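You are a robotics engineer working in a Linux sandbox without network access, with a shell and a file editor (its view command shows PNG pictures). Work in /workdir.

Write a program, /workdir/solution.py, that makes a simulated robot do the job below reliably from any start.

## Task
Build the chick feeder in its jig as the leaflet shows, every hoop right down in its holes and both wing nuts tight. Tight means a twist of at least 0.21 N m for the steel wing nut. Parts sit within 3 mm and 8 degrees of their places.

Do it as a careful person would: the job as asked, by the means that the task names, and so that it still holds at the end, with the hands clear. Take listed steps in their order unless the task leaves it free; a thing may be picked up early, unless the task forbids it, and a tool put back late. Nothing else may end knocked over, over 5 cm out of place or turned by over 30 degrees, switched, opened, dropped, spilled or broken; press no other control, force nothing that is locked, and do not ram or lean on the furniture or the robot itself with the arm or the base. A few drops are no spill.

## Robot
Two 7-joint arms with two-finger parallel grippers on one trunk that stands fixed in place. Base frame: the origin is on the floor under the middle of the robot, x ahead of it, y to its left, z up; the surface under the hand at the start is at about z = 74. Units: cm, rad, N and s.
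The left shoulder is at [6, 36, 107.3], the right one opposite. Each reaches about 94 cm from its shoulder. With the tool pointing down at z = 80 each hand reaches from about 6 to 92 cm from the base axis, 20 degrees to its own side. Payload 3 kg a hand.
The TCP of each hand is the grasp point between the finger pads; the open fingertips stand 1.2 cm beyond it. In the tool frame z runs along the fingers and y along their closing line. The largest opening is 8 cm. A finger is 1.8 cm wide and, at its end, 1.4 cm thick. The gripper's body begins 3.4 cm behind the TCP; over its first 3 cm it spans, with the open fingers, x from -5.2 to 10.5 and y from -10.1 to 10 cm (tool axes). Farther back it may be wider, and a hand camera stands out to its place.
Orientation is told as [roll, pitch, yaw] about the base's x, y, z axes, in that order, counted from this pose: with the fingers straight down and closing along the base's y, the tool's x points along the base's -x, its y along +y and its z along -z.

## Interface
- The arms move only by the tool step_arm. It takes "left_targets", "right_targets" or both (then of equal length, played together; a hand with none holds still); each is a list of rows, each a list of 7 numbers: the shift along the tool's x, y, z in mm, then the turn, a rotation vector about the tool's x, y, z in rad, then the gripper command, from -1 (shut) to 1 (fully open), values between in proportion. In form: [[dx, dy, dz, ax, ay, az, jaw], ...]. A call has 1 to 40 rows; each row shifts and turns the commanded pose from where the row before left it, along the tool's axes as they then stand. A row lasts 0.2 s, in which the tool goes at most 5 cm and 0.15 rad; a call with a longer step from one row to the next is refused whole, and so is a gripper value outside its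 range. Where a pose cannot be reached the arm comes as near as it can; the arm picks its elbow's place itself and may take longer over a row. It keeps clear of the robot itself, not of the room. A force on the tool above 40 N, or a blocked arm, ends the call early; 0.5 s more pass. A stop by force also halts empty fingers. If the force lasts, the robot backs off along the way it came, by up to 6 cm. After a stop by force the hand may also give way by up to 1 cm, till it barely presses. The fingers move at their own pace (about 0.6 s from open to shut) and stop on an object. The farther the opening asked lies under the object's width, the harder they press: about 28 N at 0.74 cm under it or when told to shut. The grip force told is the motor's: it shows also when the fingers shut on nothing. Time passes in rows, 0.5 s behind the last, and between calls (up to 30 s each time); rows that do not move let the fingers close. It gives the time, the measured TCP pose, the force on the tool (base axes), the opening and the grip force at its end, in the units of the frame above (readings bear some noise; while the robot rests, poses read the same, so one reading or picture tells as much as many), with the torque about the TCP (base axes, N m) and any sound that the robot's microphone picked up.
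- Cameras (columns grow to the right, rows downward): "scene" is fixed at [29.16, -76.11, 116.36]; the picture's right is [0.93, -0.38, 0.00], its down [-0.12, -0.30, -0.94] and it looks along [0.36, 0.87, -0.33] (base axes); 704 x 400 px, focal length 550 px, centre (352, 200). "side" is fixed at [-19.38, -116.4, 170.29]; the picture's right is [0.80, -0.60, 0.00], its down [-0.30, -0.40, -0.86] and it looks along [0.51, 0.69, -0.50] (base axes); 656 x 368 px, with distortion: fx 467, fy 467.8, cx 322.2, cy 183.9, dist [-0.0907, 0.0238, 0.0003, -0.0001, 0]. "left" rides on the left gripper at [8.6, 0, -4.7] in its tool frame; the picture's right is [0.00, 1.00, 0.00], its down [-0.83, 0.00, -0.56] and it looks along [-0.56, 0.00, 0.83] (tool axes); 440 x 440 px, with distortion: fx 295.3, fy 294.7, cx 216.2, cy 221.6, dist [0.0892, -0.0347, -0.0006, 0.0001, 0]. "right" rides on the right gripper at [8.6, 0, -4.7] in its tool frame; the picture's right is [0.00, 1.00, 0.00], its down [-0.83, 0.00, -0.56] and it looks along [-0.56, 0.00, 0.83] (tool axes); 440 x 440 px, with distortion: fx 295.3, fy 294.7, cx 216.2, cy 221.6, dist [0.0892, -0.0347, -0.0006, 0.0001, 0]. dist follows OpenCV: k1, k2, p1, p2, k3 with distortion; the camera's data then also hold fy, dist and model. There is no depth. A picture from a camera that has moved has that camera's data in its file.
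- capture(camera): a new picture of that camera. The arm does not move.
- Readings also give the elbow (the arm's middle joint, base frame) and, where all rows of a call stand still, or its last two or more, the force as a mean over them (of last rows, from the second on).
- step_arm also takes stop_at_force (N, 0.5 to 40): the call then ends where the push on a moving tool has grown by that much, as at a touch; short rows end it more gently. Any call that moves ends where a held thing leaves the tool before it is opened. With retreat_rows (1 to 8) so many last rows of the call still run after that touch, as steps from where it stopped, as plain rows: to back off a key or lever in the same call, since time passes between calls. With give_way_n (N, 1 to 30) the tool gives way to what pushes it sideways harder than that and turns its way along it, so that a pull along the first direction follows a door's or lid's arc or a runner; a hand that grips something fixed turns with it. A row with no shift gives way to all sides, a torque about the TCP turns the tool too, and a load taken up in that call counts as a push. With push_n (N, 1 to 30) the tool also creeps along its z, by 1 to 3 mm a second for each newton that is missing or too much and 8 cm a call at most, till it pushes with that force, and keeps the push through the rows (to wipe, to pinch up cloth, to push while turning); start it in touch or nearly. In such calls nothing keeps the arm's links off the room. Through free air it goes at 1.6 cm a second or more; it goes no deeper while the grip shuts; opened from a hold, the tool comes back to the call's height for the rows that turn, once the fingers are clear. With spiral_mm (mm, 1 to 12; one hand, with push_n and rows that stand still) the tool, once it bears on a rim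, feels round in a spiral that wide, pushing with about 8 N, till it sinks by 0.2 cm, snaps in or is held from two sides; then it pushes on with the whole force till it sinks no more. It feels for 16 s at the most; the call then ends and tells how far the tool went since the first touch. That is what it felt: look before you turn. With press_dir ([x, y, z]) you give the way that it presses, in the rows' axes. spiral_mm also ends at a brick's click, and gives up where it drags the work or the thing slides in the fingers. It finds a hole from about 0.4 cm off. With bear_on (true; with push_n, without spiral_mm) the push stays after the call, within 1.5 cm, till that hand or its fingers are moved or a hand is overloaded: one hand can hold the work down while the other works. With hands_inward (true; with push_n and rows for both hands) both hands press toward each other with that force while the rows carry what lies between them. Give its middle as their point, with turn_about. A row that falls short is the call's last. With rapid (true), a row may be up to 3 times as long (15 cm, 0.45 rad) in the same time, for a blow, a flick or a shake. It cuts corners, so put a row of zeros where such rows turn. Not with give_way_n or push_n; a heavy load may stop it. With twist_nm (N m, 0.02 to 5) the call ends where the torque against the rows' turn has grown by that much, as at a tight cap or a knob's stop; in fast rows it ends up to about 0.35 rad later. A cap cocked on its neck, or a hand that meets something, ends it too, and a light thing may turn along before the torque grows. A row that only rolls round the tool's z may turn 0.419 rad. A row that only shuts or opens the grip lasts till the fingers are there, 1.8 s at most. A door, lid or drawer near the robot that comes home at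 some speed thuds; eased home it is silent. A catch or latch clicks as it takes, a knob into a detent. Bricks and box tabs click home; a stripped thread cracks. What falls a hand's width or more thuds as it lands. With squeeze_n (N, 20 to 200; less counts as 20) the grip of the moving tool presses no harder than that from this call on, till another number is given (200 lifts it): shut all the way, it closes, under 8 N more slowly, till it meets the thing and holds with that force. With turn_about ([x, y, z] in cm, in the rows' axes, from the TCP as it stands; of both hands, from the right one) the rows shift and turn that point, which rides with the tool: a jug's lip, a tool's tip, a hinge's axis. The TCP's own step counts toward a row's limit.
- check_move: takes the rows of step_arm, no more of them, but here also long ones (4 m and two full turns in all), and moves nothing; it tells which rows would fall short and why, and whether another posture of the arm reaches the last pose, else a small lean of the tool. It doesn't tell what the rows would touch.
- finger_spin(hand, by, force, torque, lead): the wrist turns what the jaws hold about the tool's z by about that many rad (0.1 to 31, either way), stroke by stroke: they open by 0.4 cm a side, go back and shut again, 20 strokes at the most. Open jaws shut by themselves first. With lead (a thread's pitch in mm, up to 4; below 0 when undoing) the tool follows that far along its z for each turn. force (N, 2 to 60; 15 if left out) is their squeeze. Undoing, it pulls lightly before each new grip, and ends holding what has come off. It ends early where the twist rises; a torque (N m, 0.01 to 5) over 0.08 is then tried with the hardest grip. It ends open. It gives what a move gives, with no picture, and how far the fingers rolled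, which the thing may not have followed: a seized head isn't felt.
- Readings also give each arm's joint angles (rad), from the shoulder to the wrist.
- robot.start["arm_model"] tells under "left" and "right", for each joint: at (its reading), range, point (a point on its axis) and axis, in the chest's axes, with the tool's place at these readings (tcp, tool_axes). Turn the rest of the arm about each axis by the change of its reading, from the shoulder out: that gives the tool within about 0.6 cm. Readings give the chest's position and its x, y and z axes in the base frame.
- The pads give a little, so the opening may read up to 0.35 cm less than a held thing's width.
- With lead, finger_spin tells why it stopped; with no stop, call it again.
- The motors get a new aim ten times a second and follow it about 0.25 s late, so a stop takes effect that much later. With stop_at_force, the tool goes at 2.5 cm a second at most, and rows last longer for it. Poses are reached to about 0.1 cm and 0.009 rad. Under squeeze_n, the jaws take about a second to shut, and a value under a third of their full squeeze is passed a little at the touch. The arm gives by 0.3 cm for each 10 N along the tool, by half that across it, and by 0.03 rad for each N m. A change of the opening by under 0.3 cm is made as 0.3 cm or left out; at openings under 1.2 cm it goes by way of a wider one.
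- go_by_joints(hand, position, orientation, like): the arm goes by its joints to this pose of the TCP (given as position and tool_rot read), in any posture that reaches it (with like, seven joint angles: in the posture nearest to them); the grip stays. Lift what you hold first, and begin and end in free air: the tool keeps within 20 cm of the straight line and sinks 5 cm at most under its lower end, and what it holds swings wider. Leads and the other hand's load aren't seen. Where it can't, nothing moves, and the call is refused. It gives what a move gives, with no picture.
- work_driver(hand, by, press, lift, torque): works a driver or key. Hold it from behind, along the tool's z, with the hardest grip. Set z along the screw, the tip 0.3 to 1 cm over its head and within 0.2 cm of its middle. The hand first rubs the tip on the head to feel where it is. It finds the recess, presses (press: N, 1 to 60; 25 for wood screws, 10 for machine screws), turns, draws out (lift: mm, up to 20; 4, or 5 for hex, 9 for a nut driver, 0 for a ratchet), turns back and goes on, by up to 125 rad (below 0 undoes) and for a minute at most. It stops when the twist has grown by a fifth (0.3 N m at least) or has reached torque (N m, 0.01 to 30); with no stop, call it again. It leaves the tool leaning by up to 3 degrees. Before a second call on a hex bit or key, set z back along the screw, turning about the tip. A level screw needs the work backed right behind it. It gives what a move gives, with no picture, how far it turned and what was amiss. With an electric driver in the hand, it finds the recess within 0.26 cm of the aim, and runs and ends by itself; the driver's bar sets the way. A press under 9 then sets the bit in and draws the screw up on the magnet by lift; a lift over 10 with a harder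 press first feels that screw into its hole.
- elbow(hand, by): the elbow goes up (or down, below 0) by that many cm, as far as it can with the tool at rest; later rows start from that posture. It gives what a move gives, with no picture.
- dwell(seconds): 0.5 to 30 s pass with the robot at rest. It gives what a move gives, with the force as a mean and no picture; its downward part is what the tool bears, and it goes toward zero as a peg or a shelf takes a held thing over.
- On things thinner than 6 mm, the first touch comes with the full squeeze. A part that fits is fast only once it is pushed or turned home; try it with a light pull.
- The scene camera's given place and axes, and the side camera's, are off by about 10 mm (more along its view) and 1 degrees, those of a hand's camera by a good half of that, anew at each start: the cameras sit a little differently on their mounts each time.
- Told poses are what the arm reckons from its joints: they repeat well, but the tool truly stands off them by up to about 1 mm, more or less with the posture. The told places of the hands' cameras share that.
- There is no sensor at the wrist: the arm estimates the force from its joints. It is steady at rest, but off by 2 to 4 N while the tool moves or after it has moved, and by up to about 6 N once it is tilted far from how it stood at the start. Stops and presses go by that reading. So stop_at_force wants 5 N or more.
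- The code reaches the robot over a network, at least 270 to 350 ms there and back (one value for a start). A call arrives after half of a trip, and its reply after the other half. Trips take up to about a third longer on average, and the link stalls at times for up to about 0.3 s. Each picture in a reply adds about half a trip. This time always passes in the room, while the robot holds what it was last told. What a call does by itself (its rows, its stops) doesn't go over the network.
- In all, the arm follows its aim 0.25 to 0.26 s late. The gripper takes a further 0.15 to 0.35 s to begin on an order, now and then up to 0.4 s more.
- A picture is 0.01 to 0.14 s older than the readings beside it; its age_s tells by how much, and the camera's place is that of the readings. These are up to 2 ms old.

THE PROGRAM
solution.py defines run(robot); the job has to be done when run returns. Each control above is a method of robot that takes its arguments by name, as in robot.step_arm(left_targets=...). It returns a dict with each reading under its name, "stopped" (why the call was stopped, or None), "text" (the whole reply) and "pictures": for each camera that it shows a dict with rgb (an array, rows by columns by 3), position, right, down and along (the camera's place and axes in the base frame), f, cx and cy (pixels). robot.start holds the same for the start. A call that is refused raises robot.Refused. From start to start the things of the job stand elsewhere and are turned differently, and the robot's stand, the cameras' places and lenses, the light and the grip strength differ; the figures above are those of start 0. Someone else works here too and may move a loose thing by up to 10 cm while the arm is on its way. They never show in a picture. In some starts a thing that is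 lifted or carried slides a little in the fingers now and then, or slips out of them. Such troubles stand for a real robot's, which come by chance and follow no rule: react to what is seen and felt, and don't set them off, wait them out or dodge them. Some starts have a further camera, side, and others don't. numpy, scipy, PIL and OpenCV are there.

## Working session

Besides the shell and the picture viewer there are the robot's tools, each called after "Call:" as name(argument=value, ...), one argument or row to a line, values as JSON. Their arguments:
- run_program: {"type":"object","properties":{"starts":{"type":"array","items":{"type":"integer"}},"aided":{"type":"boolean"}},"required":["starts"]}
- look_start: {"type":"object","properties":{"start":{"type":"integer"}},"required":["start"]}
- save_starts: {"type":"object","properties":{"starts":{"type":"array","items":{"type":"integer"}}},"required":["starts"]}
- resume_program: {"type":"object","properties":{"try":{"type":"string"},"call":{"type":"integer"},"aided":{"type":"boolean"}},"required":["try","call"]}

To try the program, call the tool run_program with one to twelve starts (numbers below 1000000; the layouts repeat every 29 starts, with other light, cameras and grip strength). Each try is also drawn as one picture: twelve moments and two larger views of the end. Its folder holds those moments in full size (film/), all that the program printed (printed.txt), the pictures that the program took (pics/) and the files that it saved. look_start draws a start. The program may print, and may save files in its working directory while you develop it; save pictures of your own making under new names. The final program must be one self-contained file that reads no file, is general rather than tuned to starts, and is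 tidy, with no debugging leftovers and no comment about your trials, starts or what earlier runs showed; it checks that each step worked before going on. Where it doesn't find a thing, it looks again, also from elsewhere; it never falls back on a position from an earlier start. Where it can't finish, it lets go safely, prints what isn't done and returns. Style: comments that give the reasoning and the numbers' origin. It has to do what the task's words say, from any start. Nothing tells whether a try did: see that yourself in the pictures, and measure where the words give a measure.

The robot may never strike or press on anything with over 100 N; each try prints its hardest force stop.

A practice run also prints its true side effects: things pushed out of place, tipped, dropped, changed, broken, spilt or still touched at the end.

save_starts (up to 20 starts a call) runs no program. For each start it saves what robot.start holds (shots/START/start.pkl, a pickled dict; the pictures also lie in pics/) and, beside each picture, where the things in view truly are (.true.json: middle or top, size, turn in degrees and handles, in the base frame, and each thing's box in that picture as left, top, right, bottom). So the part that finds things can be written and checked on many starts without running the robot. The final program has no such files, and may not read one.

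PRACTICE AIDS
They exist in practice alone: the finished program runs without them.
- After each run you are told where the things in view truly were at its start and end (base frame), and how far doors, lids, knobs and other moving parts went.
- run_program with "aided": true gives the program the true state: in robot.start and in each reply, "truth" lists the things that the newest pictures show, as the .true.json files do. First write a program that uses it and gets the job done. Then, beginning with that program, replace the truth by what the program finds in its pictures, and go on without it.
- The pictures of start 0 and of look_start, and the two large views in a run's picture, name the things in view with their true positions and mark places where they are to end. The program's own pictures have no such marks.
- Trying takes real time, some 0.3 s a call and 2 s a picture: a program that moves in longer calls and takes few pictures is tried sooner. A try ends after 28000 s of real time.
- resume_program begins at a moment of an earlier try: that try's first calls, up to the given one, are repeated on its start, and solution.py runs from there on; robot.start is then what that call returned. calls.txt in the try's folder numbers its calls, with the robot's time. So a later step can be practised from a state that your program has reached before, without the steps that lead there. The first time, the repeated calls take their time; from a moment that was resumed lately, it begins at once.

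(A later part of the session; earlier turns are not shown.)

```bash
cd /workdir && cat src/50_bench.py src/55_search.py
```

```text
# ------------------------------------------- the bench, and moving about over it

class Thing:
    def __init__(self, name, part, pose):
        self.name, self.part, self.pose = name, part, pose
        self.holder = None               # the rack or block that it stands in
        self.seat = None                 # its pose on the trough, once it is built in

    @property
    def top(self):
        return self.pose(self.part.cloud)[:, 2].max()


class Bench:
    """What stands where, and the two hands that work among it."""

    def __init__(self, robot):
        self.robot = robot
        self.left, self.right = self.hands = Hand(robot, "left"), Hand(robot, "right")
        self.things, self.height = [], BENCH

    def add(self, name, part, pose):
        self.things.append(Thing(name, part, pose))
        return self.things[-1]

    def other(self, hand):
        return self.left if hand is self.right else self.right

    def standing(self, without=()):
        return [t for t in self.things if t.pose is not None and t not in without
                and all(t is not hand.held for hand in self.hands)]

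    def cloud(self, without=()):
        return np.vstack([np.zeros((0, 3))] + [t.pose(t.part.cloud) for t in self.standing(without)])

    def blockers(self, without=()):
        """Boxes that hide what lies behind them."""
        return [box for t in self.standing(without) for box in t.part.solids(t.pose)]

    def room(self, poses, opening, cloud, load=None):
        """The least room, beyond what it needs, around the hand and its load (part, hold) at some poses."""
        low, high, needed = hand_boxes(opening)
        corners, least = box_corners(low, high), 3.0
        for pose in poses:
            points = pose.inv()(cloud)
            near = (np.abs(points - [2, 0, -13]) < [14, 14, 18]).all(1)
            # The fingers work close to things on purpose, so a millimetre counts for more there;
            # and the bench's height is known so well that it only has to be cleared.
            least = min(least, ((box_gaps(points[near], low, high) - needed) * np.where(needed < 0.2, 4, 1)).min(),
                        1 + (pose(corners)[..., 2].min(1) - self.height - needed).min() * 8)
            if load:
                part, hold = load
                bounds = part.cloud.min(0)[None], part.cloud.max(0)[None]
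                least = min(least, box_gaps((pose @ hold).inv()(cloud), *bounds)[0] - 0.3)
        return least

    def travel(self, hand, goal, polite=True):
        """Takes a hand to a goal: up, across and down, no higher than it has to."""
        if polite:
            self.make_way(hand, goal)
            if hand.twisted and not hand.held:
                self.park(hand)
        cloud, load = self.cloud(), hand.held and (hand.held.part, hand.hold)
        opening = max(hand.jaw, hand.opening)
        # Where the ends themselves are cramped, the way need not be roomier than they are.
        wanted = min(1.0, self.room([hand.aim, goal], opening, cloud, load) - 0.05)
        best = (-np.inf, None)
        for back, rise in itertools.product((0, 6, 14), (0, 3, 7, 12, 18)):
            level = max(hand.aim.p[2], goal.p[2]) + rise
            ends = [Pose(at_height(end.p, level) - back * X * (end.p[0] > 62), end.R) for end in (hand.aim, goal)]
            if back == rise == 0 and self.room(hand.swing(goal), opening, cloud, load) > 2:
                ends = [hand.aim, goal]
            legs = hand.line(ends[0]), hand.swing(ends[1], ends[0]), hand.line(goal, start=ends[1])
            path = sum(legs, [])
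            halves = [hand.line(b, 2.0, a) for a, b in zip([hand.aim] + path, path)]
            merit = min(self.room(sum(halves, []), opening, cloud, load) - wanted,
                        min(map(hand.slack, path)) - min(1.0, hand.slack(goal), hand.slack(hand.aim)) + 0.3)
            if merit > best[0]:
                best = (merit, legs)
            if merit >= 0:
                break
        if best[0] < -0.5 - max(wanted, 0):
            raise Trouble(f"there is no free way for the {hand.side} hand")
        # The arm lags a quarter of a second: a row's rest at each corner keeps it from cutting across.
        path, start = [], hand.aim
        for leg in best[1]:
            if norm(leg[-1].p - start.p) + angle_between(leg[-1].R, start.R) > 1e-3:
                path += path[-1:] + leg
            start = leg[-1]
        return hand.follow(path or [goal])

    def parking(self, hand):
        return Pose([40, 42 * hand.sign, self.height + 30], down())

    def park(self, hand):
        if norm(hand.aim.p - self.parking(hand).p) > 1:
            self.travel(hand, self.parking(hand), polite=False)
        if hand.twisted and not hand.held:
            hand.untwist()

    def make_way(self, hand, goal):
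        """Sends the other hand off if it is near this one's way."""
        other = self.other(hand)
        way = np.linspace(hand.aim.p, goal.p, 12)
        beyond = (way[:, 1].max() - other.aim.p[1]) if hand is self.right else (other.aim.p[1] - way[:, 1].min())
        if not other.held and (beyond > -8 or norm((way - other.aim.p)[:, :2]).min() < 24):
            self.park(other)


# ------------------------------------------------------ searching for things

CELL = 0.4                               # of the search grid
WORK_AREA = (30, 96), (-60, 52)          # what the arms reach of the bench


def sheet(half_x, half_y, z, step=1.0):
    return patch(Pose([0, 0, z]), half_x, half_y, step).reshape(-1, 3)


def fence(half_x, half_y, z, step=1.0):
    """Points along a rectangle's sides."""
    corners = np.array([[-1, -1, 1], [1, -1, 1], [1, 1, 1], [-1, 1, 1], [-1, -1, 1]]) * [half_x, half_y, z]
    return np.vstack([edge(a, b, spacing=step).points for a, b in zip(corners, corners[1:])])


def up_the_leaflet(xs, heights):
    return np.array([[x, z * np.tan(np.radians(LEAFLET_LEAN)), z] for x in xs for z in heights])


# For each kind: its material, points that should show it, points that should not, and the yaws to try.
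LOOKS = {
    "leaflet": ("paper", up_the_leaflet(np.linspace(-20.3, 20.3, 15), (0.8, 3)),
                np.vstack([up_the_leaflet(np.linspace(-20, 20, 15), [-0.8]),
                           up_the_leaflet((-22.5, -21.8, 21.8, 22.5), (0, 0.8, 3))]), np.arange(-130, -49, 2)),
    "rack": ("pine", sheet(12.6, 4.2, 1.8, 1.4), fence(13.8, 5.6, 1.8), np.arange(0, 180, 3)),
    "block": ("pine", sheet(3.3, 3.3, 2, 1.1), fence(4.9, 4.4, 2), np.arange(0, 180, 6)),
    "bar": ("red", sheet(11.6, 0.4, 1.2, 0.4)[::2], fence(13, 1.9, 1.2), np.arange(0, 180, 2)),
    "bracket": ("steel", np.vstack([sheet(2.4, 1.6, 0.2, 0.8) - 1.2 * X,
                                    [[UPRIGHT, y, z] for y in (-1.4, -0.5, 0.5, 1.4) for z in (2, 5, 8, 10.5)]]),
                np.vstack([[[2.5, y, 0.2] for y in np.linspace(-2, 2, 7)],
                           [[x, y, 0.2] for x in np.linspace(-2, 2, 6) for y in (-2.6, 2.6)],
                           [[UPRIGHT, y, z] for y in (-2.7, 2.7) for z in (5, 8, 10.5)]]), np.arange(0, 360, 6)),
    "nut": ("steel", sheet(0.8, 0.4, 1, 0.4), fence(2.2, 1.8, 1, 0.8), np.arange(0, 180, 30)),
}


def covered(view, things, grow=3):
    """A mask of the pixels in which known things or the fingers show."""
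    mask = np.zeros(view.bright.shape, np.uint8)
    for thing in things:
        solids = thing.part.boxes if thing.part.opaque else [(thing.part.cloud.min(0), thing.part.cloud.max(0))]
        for low, high in solids:
            points = thing.pose(cuboid(low, high, 2.0).points)
            points = np.vstack([points, thing.pose(box_corners(np.array([low]), np.array([high]))[0])])
            points = points[(points - view.cam.p) @ view.cam.R[:, 2] > 2]
            if len(points) > 2:
                cv2.fillConvexPoly(mask, cv2.convexHull(np.round(view.project(points)).astype(np.int32)), 1)
    mask = cv2.dilate(mask, np.ones((2 * grow + 1,) * 2))
    return (mask > 0) | ~view.shows(np.indices(mask.shape)[::-1].transpose(1, 2, 0), 1)


def candidates(views, kind, known, height, area=WORK_AREA, count=4):
    """The best few (score, flat pose) at which the pictures' colours look like a thing of some kind."""
    material, inside, outside, yaws = LOOKS[kind]
    rim = int(np.abs(np.vstack([inside, outside])[:, :2]).max() * 1.1 / CELL) + 4
    xs, ys = (np.arange(low - rim * CELL, high + rim * CELL, CELL) for low, high in area)
    seen = [(~covered(view, known)).astype(np.float32) for view in views]
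    images = [np.dstack([view.material(material) * clear, clear]) for view, clear in zip(views, seen)]
    maps = {}
    for z in set(np.r_[inside[:, 2], outside[:, 2]]):
        grid = np.stack(np.meshgrid(xs, ys, [height + z], indexing="ij"), -1)[:, :, 0]
        total = sum(view.sample(image, grid) for view, image in zip(views, images))
        # What no picture shows counts as rather not of that material.
        maps[z] = (total[..., 0] - 0.4 * np.maximum(1 - total[..., 1], 0)) / np.maximum(total[..., 1], 1)
    best = np.full((len(xs) - 2 * rim, len(ys) - 2 * rim), -np.inf, np.float32)
    best_yaw = np.zeros_like(best)
    for yaw in yaws:
        score = np.zeros_like(best)
        for points, weight in ((inside, 0.5 / len(inside)), (outside, -0.5 / len(outside))):
            cells = np.round(points @ turn(Z, yaw).T / CELL).astype(int) + rim
            for (i, j, _), z in zip(cells, points[:, 2]):
                score += weight * maps[z][i:i + len(best), j:j + best.shape[1]]
        best_yaw[score > best] = yaw
        best = np.maximum(best, score)
    found = []
    for _ in range(count):
        i, j = np.unravel_index(best.argmax(), best.shape)
        found.append((float(best[i, j]), flat([xs[i + rim], ys[j + rim], height], best_yaw[i, j])))
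        best[max(i - 5, 0):i + 6, max(j - 5, 0):j + 6] = -np.inf
    return found


def best_fit(views, outline, guesses, solids, blockers):
    """Of several rough poses (score, pose), the one that fits colours and edges best: (merit, pose)."""
    fits = []
    for score, guess in guesses:
        pose, share = fit_outline(views, outline, sliding(guess), np.array([0.5, 0.5, 4]), (7, 4, 2),
                                  lambda pose: solids(pose) + blockers)
        fits.append((min(score, 0.8) + share - 1 if score > 0.2 else -1, pose))
    return max(fits, key=lambda fit: fit[0])


def identify(bench, views, kind, area=WORK_AREA):
    """Adds to the bench the thing of some kind that shows best beside the known ones; returns it or None."""
    known, blockers = bench.standing(), bench.blockers()
    part, guesses = PARTS[kind], candidates(views, kind, known, bench.height, area, 8 if kind == "nut" else 3)
    outline = part.outline
    if kind == "nut":
        # Too small for more than its place from afar.  Grey patches on the bench's far edge are less likely.
        score, pose = max(guesses, key=lambda guess: guess[0] - 0.3 * (norm(guess[1].p[:2]) > 88))
        return bench.add(kind, NUT_SPOT, pose) if score > 0.35 else None
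    if kind == "leaflet":
        guesses = [(score, pose @ Pose([0, 0, 0], turn(X, -LEAFLET_LEAN))) for score, pose in guesses]
    elif kind == "bar":
        guesses = [(score, pose.shifted(BAR_HALF * Z)) for score, pose in guesses]
    elif kind == "block":                # nearly square, so its colours leave a quarter turn open
        guesses += [(score, pose.turned(Z, 90, pose.p)) for score, pose in guesses]
    merit, pose = best_fit(views, outline, guesses, part.solids, blockers)
    if merit < -0.1:
        return None
    thing = bench.add(kind, part, pose)
    if kind in STOCK:
        take_stock(bench, views, thing)
    return thing


def take_stock(bench, views, holder):
    """Adds the hoops that stand in a rack, or the partitions in a block."""
    kind, places = STOCK[holder.name]
    part = PARTS[kind]
    for place in places:
        blockers = bench.blockers()
        pose, share = fit_outline(views, part.outline, sliding(holder.pose @ place), np.array([0.1, 0.1, 0.5]), (4, 2),
                                  lambda pose: part.solids(pose) + blockers)
        if share > 0.45:
            bench.add(kind, part, pose).holder = holder


def overview(bench, hand, spots, distance=38):
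    """Pictures of the bench around some spots (x, y, pitch), from high above all that stands on it."""
    views = []
    for x, y, pitch in spots:
        pose = viewpoint(np.array([x, y, bench.height]), distance, 0, pitch)
        while hand.slack(pose) < 1.5 and pose.p[0] > 30:
            pose = pose.shifted(-2 * X)
        hand.jaw = 8.0
        bench.travel(hand, pose)
        views.append(hand.look())
    return views


def close_looks(bench, hand, target, count=2, nearest=15.0):
    """Pictures of a spot from as near as there is room, from sides well apart."""
    cloud, blockers, options = bench.cloud(), bench.blockers(), []
    for distance, yaw, pitch in itertools.product(nearest + np.array([0, 4, 8, 13]), range(-120, 121, 30), (-10, 5, 20, 35)):
        pose = viewpoint(target, distance, yaw, pitch)
        eye = pose(CAMERA_AT)
        if hand.slack(pose) > 1.5 and pose.p[2] > target[2] + 3:
            options.append((distance + abs(yaw) / 30 + abs(pitch - 5) / 10, pose, (eye - target) / distance))
    around = target + [[0, 0, 0.5], [1.2, 0, 0], [-1.2, 0, 0], [0, 1.2, 0], [0, -1.2, 0]]
    blockers = [(pose, low, high) for pose, low, high in blockers if box_gaps(pose.inv()([target]), low[None], high[None])[0] > 0.1]
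    views, taken = [], []
    for _, pose, way in sorted(options, key=lambda option: option[0]):
        if (all(way @ other < np.cos(np.radians(32)) for other in taken) and not hidden(around, pose(CAMERA_AT), blockers).any()
                and bench.room([pose], 8, cloud) > 0.8):
            hand.jaw = 8.0
            bench.travel(hand, pose)
            views.append(hand.look())
            taken.append(way)
            if len(views) == count:
                break
    return views


def match_shape(views, part, material, rests, centre, reach, known, step=0.06):
    """Slides a part's silhouette over close pictures, for each of some poses that it may rest in.

    Returns (share, pose), the best first; the share of the silhouette that shows the material runs from -1 to 1.
    """
    middle = part.cloud.mean(0)
    size = 1.5 * norm(part.cloud - middle).max()
    level = Pose(at_height(centre, np.mean([rest(middle)[2] for rest in rests])))
    grid, n = patch(level, reach + size, reach + size, step), int(size / step)
    maps = [view.sample(np.where(covered(view, known, 1), -0.1, view.material(material)).astype(np.float32), grid)
            for view in views]
    found = []
    for rest in rests:
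        pose, total, area = rest.shifted(at_height(centre - rest(middle), 0)), 0, 0
        for view, seen in zip(views, maps):
            mask = np.zeros((2 * n + 1, 2 * n + 1), np.uint8)
            for piece in part.pieces:
                way = pose(piece) - view.cam.p
                cast = view.cam.p + way * ((level.p[2] - view.cam.p[2]) / way[:, 2:]) - level.p
                cv2.fillConvexPoly(mask, cv2.convexHull(np.int32(16 * (cast[:, 1::-1] / step + n))), 1, shift=4)
            total, area = total + cv2.matchTemplate(seen, mask.astype(np.float32), cv2.TM_CCORR), area + int(mask.sum())
        i, j = np.unravel_index(total.argmax(), total.shape)
        found.append((total[i, j], total[i, j] / area, pose.shifted(grid[i + n, j + n] - level.p)))
    return [match[1:] for match in sorted(found, key=lambda match: -match[0])]


def survey(bench, wanted):
    """Looks over the whole bench for things of some kinds; a second time, nearer, for any still missing."""
    missing, views = list(wanted), []
    for distance, spots in ((38, ((48, 8, 22), (48, 33, 22), (74, 30, 26), (74, 6, 28), (76, 4, 4))),
                            (30, ((42, 2, 22), (42, 24, 22), (50, 46, 22), (66, 46, 22), (62, 26, 34),
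                                  (80, 36, 22), (80, 18, 22), (78, 2, 26)))):
        for hand in bench.hands:
            views += overview(bench, hand, [(x, y * hand.sign, pitch) for x, y, pitch in spots], distance)
        # Large things first: what they hide is then left out of the search for the small ones.
        missing = [kind for kind in missing if identify(bench, views, kind) is None]
        if not missing:
            break
    return missing


def find_again(bench, thing):
    """Forgets where a thing was and looks for it: near there, else everywhere."""
    thing = thing.holder or thing
    bench.things = [t for t in bench.things if thing not in (t, t.holder)]
    x, y = thing.pose.p[:2]
    hand = bench.left if y > 0 else bench.right
    views = overview(bench, hand, [(min(x, 78), y - 7, 26), (min(x, 78), y + 7, 10)], 34)
    if not identify(bench, views, thing.name, ((x - 14, x + 14), (y - 14, y + 14))) and survey(bench, [thing.name]):
        raise Trouble(f"the {thing.name} is not to be found")
```

```bash
cd /workdir && cat src/60_handle.py
```

```text
# ------------------------------------------------- picking up and putting in

PAD = np.array([0, 0, 0.3])              # the middle of the pads, in the tool frame


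def grip_at(point, yaw, pitch, cost=0.0, rest=Pose([0, 0, 0])):
    """A pair (cost, hold): a part's pose in the tool frame with the pads on one of its points.

    The point and the hand's angles are given in a level frame, in which the part has the pose `rest`.
    """
    R = down(yaw, pitch)
    return cost + abs(pitch) / 8, Pose(point - R @ PAD, R).inv() @ rest


def grips(points, yaws, pitches):
    return [grip_at(np.array(point), yaw, pitch) for point, yaw, pitch in itertools.product(points, yaws, pitches)]


def pad_height(pitch):
    """How low the pads' middle may go over a level: their corners, 0.9 cm out and on, keep 1.5 mm off it."""
    return 0.15 + 0.9 * (np.cos(np.radians(pitch)) + abs(np.sin(np.radians(pitch))))


@dataclass
class Handling:
    grips: list
    opening: float                       # of the jaws as they come and go
    width: tuple                         # the least and most that the jaws read when shut on it
    entry: float = 0.0                   # height over its seat at which it first meets the trough
    watched: bool = False                # seen edge-on by its own hand, so the other one has to look too
    lead: tuple = (0, 0, 1.0)            # from where it comes to the entry, in its own axes


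NUT_PITCH = -25                          # at the studs: the box on the hand's back then clears the bracket
HANDLING = {
    "partition": Handling(grips([[0, 0, -0.9]], (0, 180), (0, 8, -8, 16, -16)), 1.8, (0.04, 0.4), -FLOOR, True),
    # A hoop is taken at a bend: on its straight top it would swing between the pads.
    "hoop": Handling(grips([[x, 0, -0.55] for x in (-1.4, 1.4)], (0, 180), (0, 8, -8, 16, -16, 24, -24)),
                     1.4, (0.04, 0.55), 1.38, True),
    # The upright passes the trough's end wall by only 1 mm, so it comes down further out.
    "bracket": Handling(grips([[UPRIGHT, 0, SLOT_BOTTOM - 1]], (90, -90), (0, 10, -10, 20, -20)),
                        4.0, (0.04, 0.45), STUD_TOP - END_PLATE, lead=(0.6, 0, 3.0)),
    # By its wing tips, which leaves its whole face in the camera's view.
    "nut": Handling(grips([[0, 0, 1.55]], (90, -90), [NUT_PITCH]), 4.4, (2.6, 3.3), 0.95),
    # Off its middle, toward the camera's side, the bar's near end stays in the picture.
    "bar": Handling([grip_at(np.array([k * x, 0, pad_height(pitch) + 0.05 - BAR_HALF]), yaw, pitch, x / 3)
                     for yaw, k in ((0, -1), (180, 1)) for x in (4.5, 6, 7.5, 9) for pitch in (0, 8, -8)],
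                    3.0, (1.3, 1.95), BRACKET_HEIGHT - SLOT_BOTTOM + 0.65),
}


def want(value, enough, weight=1.0):
    """A cost that is nothing where a margin is enough and rises ever faster below."""
    return weight * max(enough - value, 0) ** 2


def effort(bench, hand, tool, opening, cloud):
    """How hard it is for a hand to come down to a pose; infinite if it cannot."""
    slack = min(hand.slack(tool), hand.slack(tool.shifted(7 * Z)))
    if slack < 0.7:
        return np.inf
    room = bench.room([tool.shifted(rise * Z) for rise in (0, 2, 5)], opening, cloud)
    # With its camera toward the robot, a hand turns least.
    return np.inf if room < 0 else want(slack, 4, 0.5) + want(room, 1, 3) + abs(wrap(hand.split(tool)[0])) / 150


def plan(bench, things, handling, targets):
    """The easiest (cost, hand, thing, hold, index) that takes one of some things to one of some (cost, pose), or None."""
    cloud, starts, best = bench.cloud(), [], None
    for hand, thing, (cost, hold) in itertools.product(bench.hands, things, handling.grips):
        tool = thing.pose @ hold.inv()
        cost += effort(bench, hand, tool, handling.opening, cloud) + norm(tool.p - SHOULDER[hand.side]) / 100
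        if cost < np.inf:
            starts.append((cost, hand, thing, hold))
    for cost, hand, thing, hold in sorted(starts, key=lambda start: start[0]):
        cloud = bench.cloud([thing])
        for index, (extra, target) in enumerate(targets):
            if best is None or cost + extra < best[0]:
                total = cost + extra + effort(bench, hand, target @ hold.inv(), handling.opening, cloud)
                if total < (best[0] if best else np.inf):
                    best = total, hand, thing, hold, index
    return best


def leaning(hoop, degrees):
    """A hoop's pose with the same tips, leaning by some angle."""
    return Pose(hoop(-HOOP_DROP * Z), turn(Z, hoop.yaw) @ turn(X, degrees)) @ Pose(HOOP_DROP * Z)


def refit(bench, thing, views):
    """A standing thing's pose in close pictures, near the one it is thought to have; or None."""
    blockers, guess = bench.blockers([thing]), thing.pose
    boxes = lambda pose: thing.part.solids(pose) + blockers
    if thing.name == "hoop":
        guess = max((leaning(guess, lean) for lean in np.arange(-14, 15, 2)),
                    key=lambda pose: support(views, HOOP.outline.placed(pose), blockers, 3)[0])
    # Hoops and partitions lean in their slots; a nut turns about its axis even when it lies.
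    lean, spin = {"hoop": (2, 0.01), "partition": (2, 0.01), "nut": (0.01, 6)}.get(thing.name, (0.01, 0.01))
    place = lambda v: sliding(guess)(v).nudged(np.radians([0, 0, 0, v[3], 0, v[4]])).shifted(v[5] * Z)
    pose, _ = fit_outline(views, thing.part.outline, place, np.array([0.3, 0.3, 2, lean, spin, 0.03]), (9, 5, 3, 2), boxes)
    share, count = support(views[-1:], thing.part.outline.placed(pose), boxes(pose))
    note(f"refit {thing.name} {share:.2f} {count} moved {np.round(pose.p - thing.pose.p, 2)} {angle_between(pose.R, thing.pose.R):.1f}")
    return pose if share > 0.5 and count >= 8 else None


def resight(bench, thing, views):
    pose = refit(bench, thing, views)
    if pose is None:
        raise Mishap(f"the {thing.name} is not where it was")
    thing.pose = pose


def level_with(pose, like):
    """A pose's place and heading, but tilted like another."""
    return Pose(pose.p, turn(Z, wrap(pose.yaw - like.yaw)) @ like.R)


def pick(bench, hand, thing, hold, handling):
    """Looks at a thing once more, takes it and lifts it clear."""
    hand.jaw, views = handling.opening, []
    tool = thing.pose @ hold.inv()
    above = tool.shifted((thing.top + 3.5 - tool.p[2]) * Z)
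    # A picture from the side gives what one along the jaws' plane cannot.
    cloud = bench.cloud()
    sides = [above.shifted(3 * Z + k * 6 * above.R[:, 1]) for k in (-1, 1)] + [above.shifted(5 * Z)]
    aside = max(sides, key=lambda pose: min(hand.slack(pose), bench.room([pose], hand.jaw, cloud), 1.5))
    for pose in (aside, above):
        bench.travel(hand, pose)
        views.append(hand.look())
    resight(bench, thing, views)
    upright = leaning(thing.pose, 0) if thing.name == "hoop" else level_with(thing.pose, tool @ hold)
    tool = upright @ hold.inv()
    # The jaws come down where it is; if it leans, they then push it upright.
    around = tool.shifted(at_height((thing.pose @ hold.inv())(PAD) - tool(PAD), 0) * (thing.name == "hoop"))
    if (hand.move(around.shifted((above.p[2] - around.p[2]) * Z)) or hand.move(around.shifted(0.5 * Z), 0.5, stop_at_force=10)
            or hand.settle(tool)):
        hand.move(above)
        raise Mishap(f"the hand met something on its way to the {thing.name}")
    try:
        if norm(around.p - tool.p) < 0.4:
            resight(bench, thing, views + [hand.look()])
        else:
            thing.pose = upright
        hand.grip(0)
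        note(f"grip {hand.opening}")
        if not handling.width[0] < hand.opening < handling.width[1]:
            raise Mishap(f"the jaws did not shut on the {thing.name}")
    except Mishap:
        hand.grip(handling.opening)
        hand.move(above)
        raise
    # The pads centre and square it; along them it stays where it stood.
    off = hand.pose.inv()(thing.pose(hold.inv()(PAD))) - PAD
    hand.held, hand.hold = thing, hold.shifted(off * [1, 0, 1])
    hand.move(hand.aim.shifted(2 * Z), 0.4)


def let_go(bench, hand, opening):
    """Opens the jaws, at first only a little so that they do not fling the thing over, and leaves upward."""
    thing, hand.held = hand.held, None
    thing.pose = hand.pose @ hand.hold
    hand.grip(hand.opening + 0.5)
    hand.grip(opening)
    hand.move(hand.aim.shifted((thing.top + 3 - hand.aim.p[2]) * Z), 0.6)


def set_down(bench, hand, target, opening):
    """Puts the held thing on the bench."""
    tool = target.shifted((hand.trough.p[2] - RIM - bench.height) * Z) @ hand.hold.inv()
    bench.travel(hand, tool.shifted(2.5 * Z))
    hand.move(tool.shifted(1.0 * Z))
    hand.press(tool, 6, 0.15)            # it lands early if it has slid down between the pads
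    let_go(bench, hand, opening)


def watch_from(bench, hand, target):
    """Brings the other hand to where it sees what this one holds from the side."""
    other, cloud = bench.other(hand), bench.cloud()
    poses = [viewpoint(target, distance, -other.sign * yaw, pitch) for distance in (24, 28)
             for yaw, pitch in ((52, -26), (40, -24), (62, -20), (45, -14))]
    blockers = bench.blockers([bench.trough])
    usable = [pose for pose in poses if other.slack(pose) > 2 and bench.room([pose], 8, cloud) > 1]
    if not usable:
        return None
    pose = min(usable, key=lambda pose: hidden(target + sheet(3, 2, 3), pose(CAMERA_AT), blockers).mean().round(1))
    if norm(pose.p - other.aim.p) > 2:
        other.jaw = 8.0
        bench.travel(other, pose, polite=False)
    return other


def follow_trough(bench, hand, view, blockers):
    """Corrects this arm's idea of the trough, and of all that is built into it."""
    trough = locate_trough([view], hand.trough, blockers)
    if trough is not None:
        note(f"trough {hand.side} {np.round(trough.p - hand.trough.p, 2)} {trough.yaw - hand.trough.yaw:.2f}")
        hand.trough = trough
    for thing in bench.things:
        if thing.seat is not None:
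            thing.pose = hand.trough @ thing.seat


def measure_hold(bench, hand, watcher):
    """Finds from pictures how the held thing now sits in the jaws, and where the trough is."""
    part, views = hand.held.part, [hand.look()]
    own = hand.solids()
    around = bench.blockers([bench.trough]) + own + part.solids(hand.pose @ hand.hold)
    if watcher:
        views.append(watcher.look())
        follow_trough(bench, watcher, views[1], around)
    follow_trough(bench, hand, views[0], around)
    if watcher:
        # Both see the same trough, which takes out the difference between the two arms' reckoning.
        views[1].cam = hand.trough @ watcher.trough.inv() @ views[1].cam
    blockers = bench.blockers() + own
    boxes = lambda pose: part.solids(pose) + blockers

    def slid(hold, x, y, z, roll, pitch, yaw):
        R = Rotation.from_rotvec([roll, pitch, yaw], degrees=True).as_matrix()
        return hand.pose @ Pose(PAD + [x, y, z] - R @ PAD, R) @ hold

    def shown(pose, reach=1):
        return np.mean([support([view], part.outline.placed(pose), boxes(pose), reach)[0] for view in views])

    def fit(guess, reaches):
        hold = hand.pose.inv() @ guess
        pose, _ = fit_outline(views, part.outline, lambda v: slid(hold, *v),
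                              np.array([0.2, 0.02, 0.2, 0.5, 3, 0.3]), reaches, boxes)
        # Of two that fit alike, the one that has moved less is the likelier.
        return shown(pose) - 0.05 * norm(pose(part.cloud) - guesses[0](part.cloud)).mean(), pose

    # It may have slid down between the pads, or swung about them.
    guesses = [slid(hand.hold, 0, 0, 0, 0, pitch, 0).shifted(-drop * Z)
               for drop in (0, -0.3, 0.3, 0.6, 0.9, 1.2, 1.5) for pitch in (0, -3, 3, -7, 7, -12, 12)]
    likeliest = sorted(guesses, key=lambda pose: -shown(pose, 3))[:3]
    share, pose = max([fit(guesses[0], (6, 4, 2, 1.5))] + [fit(guess, (4, 3, 2, 1.5)) for guess in likeliest],
                      key=lambda found: found[0])
    change = guesses[0].inv() @ pose
    note(f"hold {hand.held.name} {share:.2f} {np.round(change.p, 2)} {np.round(Rotation.from_matrix(change.R).as_rotvec(degrees=True), 1)}")
    if share > 0.4:
        hand.hold = hand.pose.inv() @ pose


def insert(bench, hand, seat, handling):
    """Puts the held thing into its seat on the trough, lets go and leaves upward."""
    thing = hand.held
    tool = lambda rise, aside=np.zeros(3): hand.trough @ seat.shifted(rise * Z + aside) @ hand.hold.inv()
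    hover, lead = handling.entry + 0.4, seat.R @ handling.lead
    bench.travel(hand, tool(hover, lead))
    watcher = watch_from(bench, hand, hand.trough(seat.p) - 1.5 * Z) if handling.watched else None
    measure_hold(bench, hand, watcher)
    hand.move(tool(hover + 0.5, lead * [1, 1, 0]))
    # The first tries go by the pictures alone; later ones feel around, in steps of the holes' play.
    for aside in [np.zeros(3)] * 2 + [0.09 * heading(60 * i) for i in range(6)] + [0.18 * heading(45 * i) for i in range(8)]:
        for _ in range(3):
            before = tool(hover)
            measure_hold(bench, hand, watcher)
            hand.settle(tool(hover, aside))
            if norm(tool(hover).p - before.p) < 0.4:
                break
        stopped = hand.press(tool(handling.entry - 0.45, aside), 6)
        left = hand.pose.p[2] - tool(0).p[2]
        note(f"probe {aside} {bool(stopped)} {handling.entry - left:.2f} F {hand.force}")
        if left < handling.entry - 0.2:
            stopped = hand.press(tool(-0.25), 8, 0.15)
            left = hand.pose.p[2] - tool(0).p[2]
            note(f"home {bool(stopped)} {left:.2f} F {hand.force}")
            if left < 0.4:
                break
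        hand.move(hand.aim.shifted((tool(hover + 0.3).p[2] - hand.aim.p[2]) * Z), 0.4)
    else:
        raise Trouble(f"the {thing.name} would not go into its place")
    if thing.name == "hoop":
        # In the middle of its holes a hoop falls over by 7.5 degrees; against their wall, 1 mm off, it stands.
        hand.move(hand.aim.shifted(0.4 * Z), 0.3)
        hand.move(tool(0, 0.12 * X), 0.25)
    let_go(bench, hand, min(handling.opening, 1.1) if thing.name == "hoop" else handling.opening)
    thing.holder, thing.seat, thing.pose = None, seat, hand.trough @ seat


def either_way(pose):
    return [pose, pose.turned(Z, 180, pose.p)]


def build_in(bench, kind, places):
    """Fills places on the trough, each a list of equally good seats, with things of one kind."""
    handling = HANDLING[kind]
    for seats in places:
        for _ in range(8):
            loose = [t for t in bench.things if t.name == kind and t.seat is None]
            if not loose and survey(bench, [kind]):
                raise Trouble(f"there is no {kind} left to be seen")
            # Left to right on the bench as on the trough, so each arm works on its own side.
            loose = sorted([t for t in bench.things if t.name == kind and t.seat is None], key=lambda t: -t.pose.p[1])
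            thing, targets = loose[0], [(0, bench.trough.pose @ seat) for seat in seats]
            mark(bench, kind)
            try:
                if kind == "nut":
                    stand_up(bench, thing, targets)
                choice = plan(bench, [thing] if kind in ("hoop", "nut") else loose, handling, targets)
                if choice is None:
                    raise Trouble(f"no hand can get at the {kind}")
                cost, hand, thing, hold, index = choice
                note(f"plan {kind} {hand.side} {cost:.1f} {np.round(thing.pose.p, 1)} pitch {angle_between((thing.pose @ hold.inv()).R, down(hand.split(thing.pose @ hold.inv())[0])):.0f} yaw {hand.split(thing.pose @ hold.inv())[0]:.0f}")
                pick(bench, hand, thing, hold, handling)
                insert(bench, hand, seats[index], handling)
                if kind == "nut":
                    mark(bench, "screw")
                    run_down(bench, thing)
                break
            except Mishap as mishap:
                print(f"trying again: {mishap}")
                note(f"MISHAP {mishap}")
                find_again(bench, thing)
        else:
            raise Trouble(f"a {kind} could not be put in")
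```

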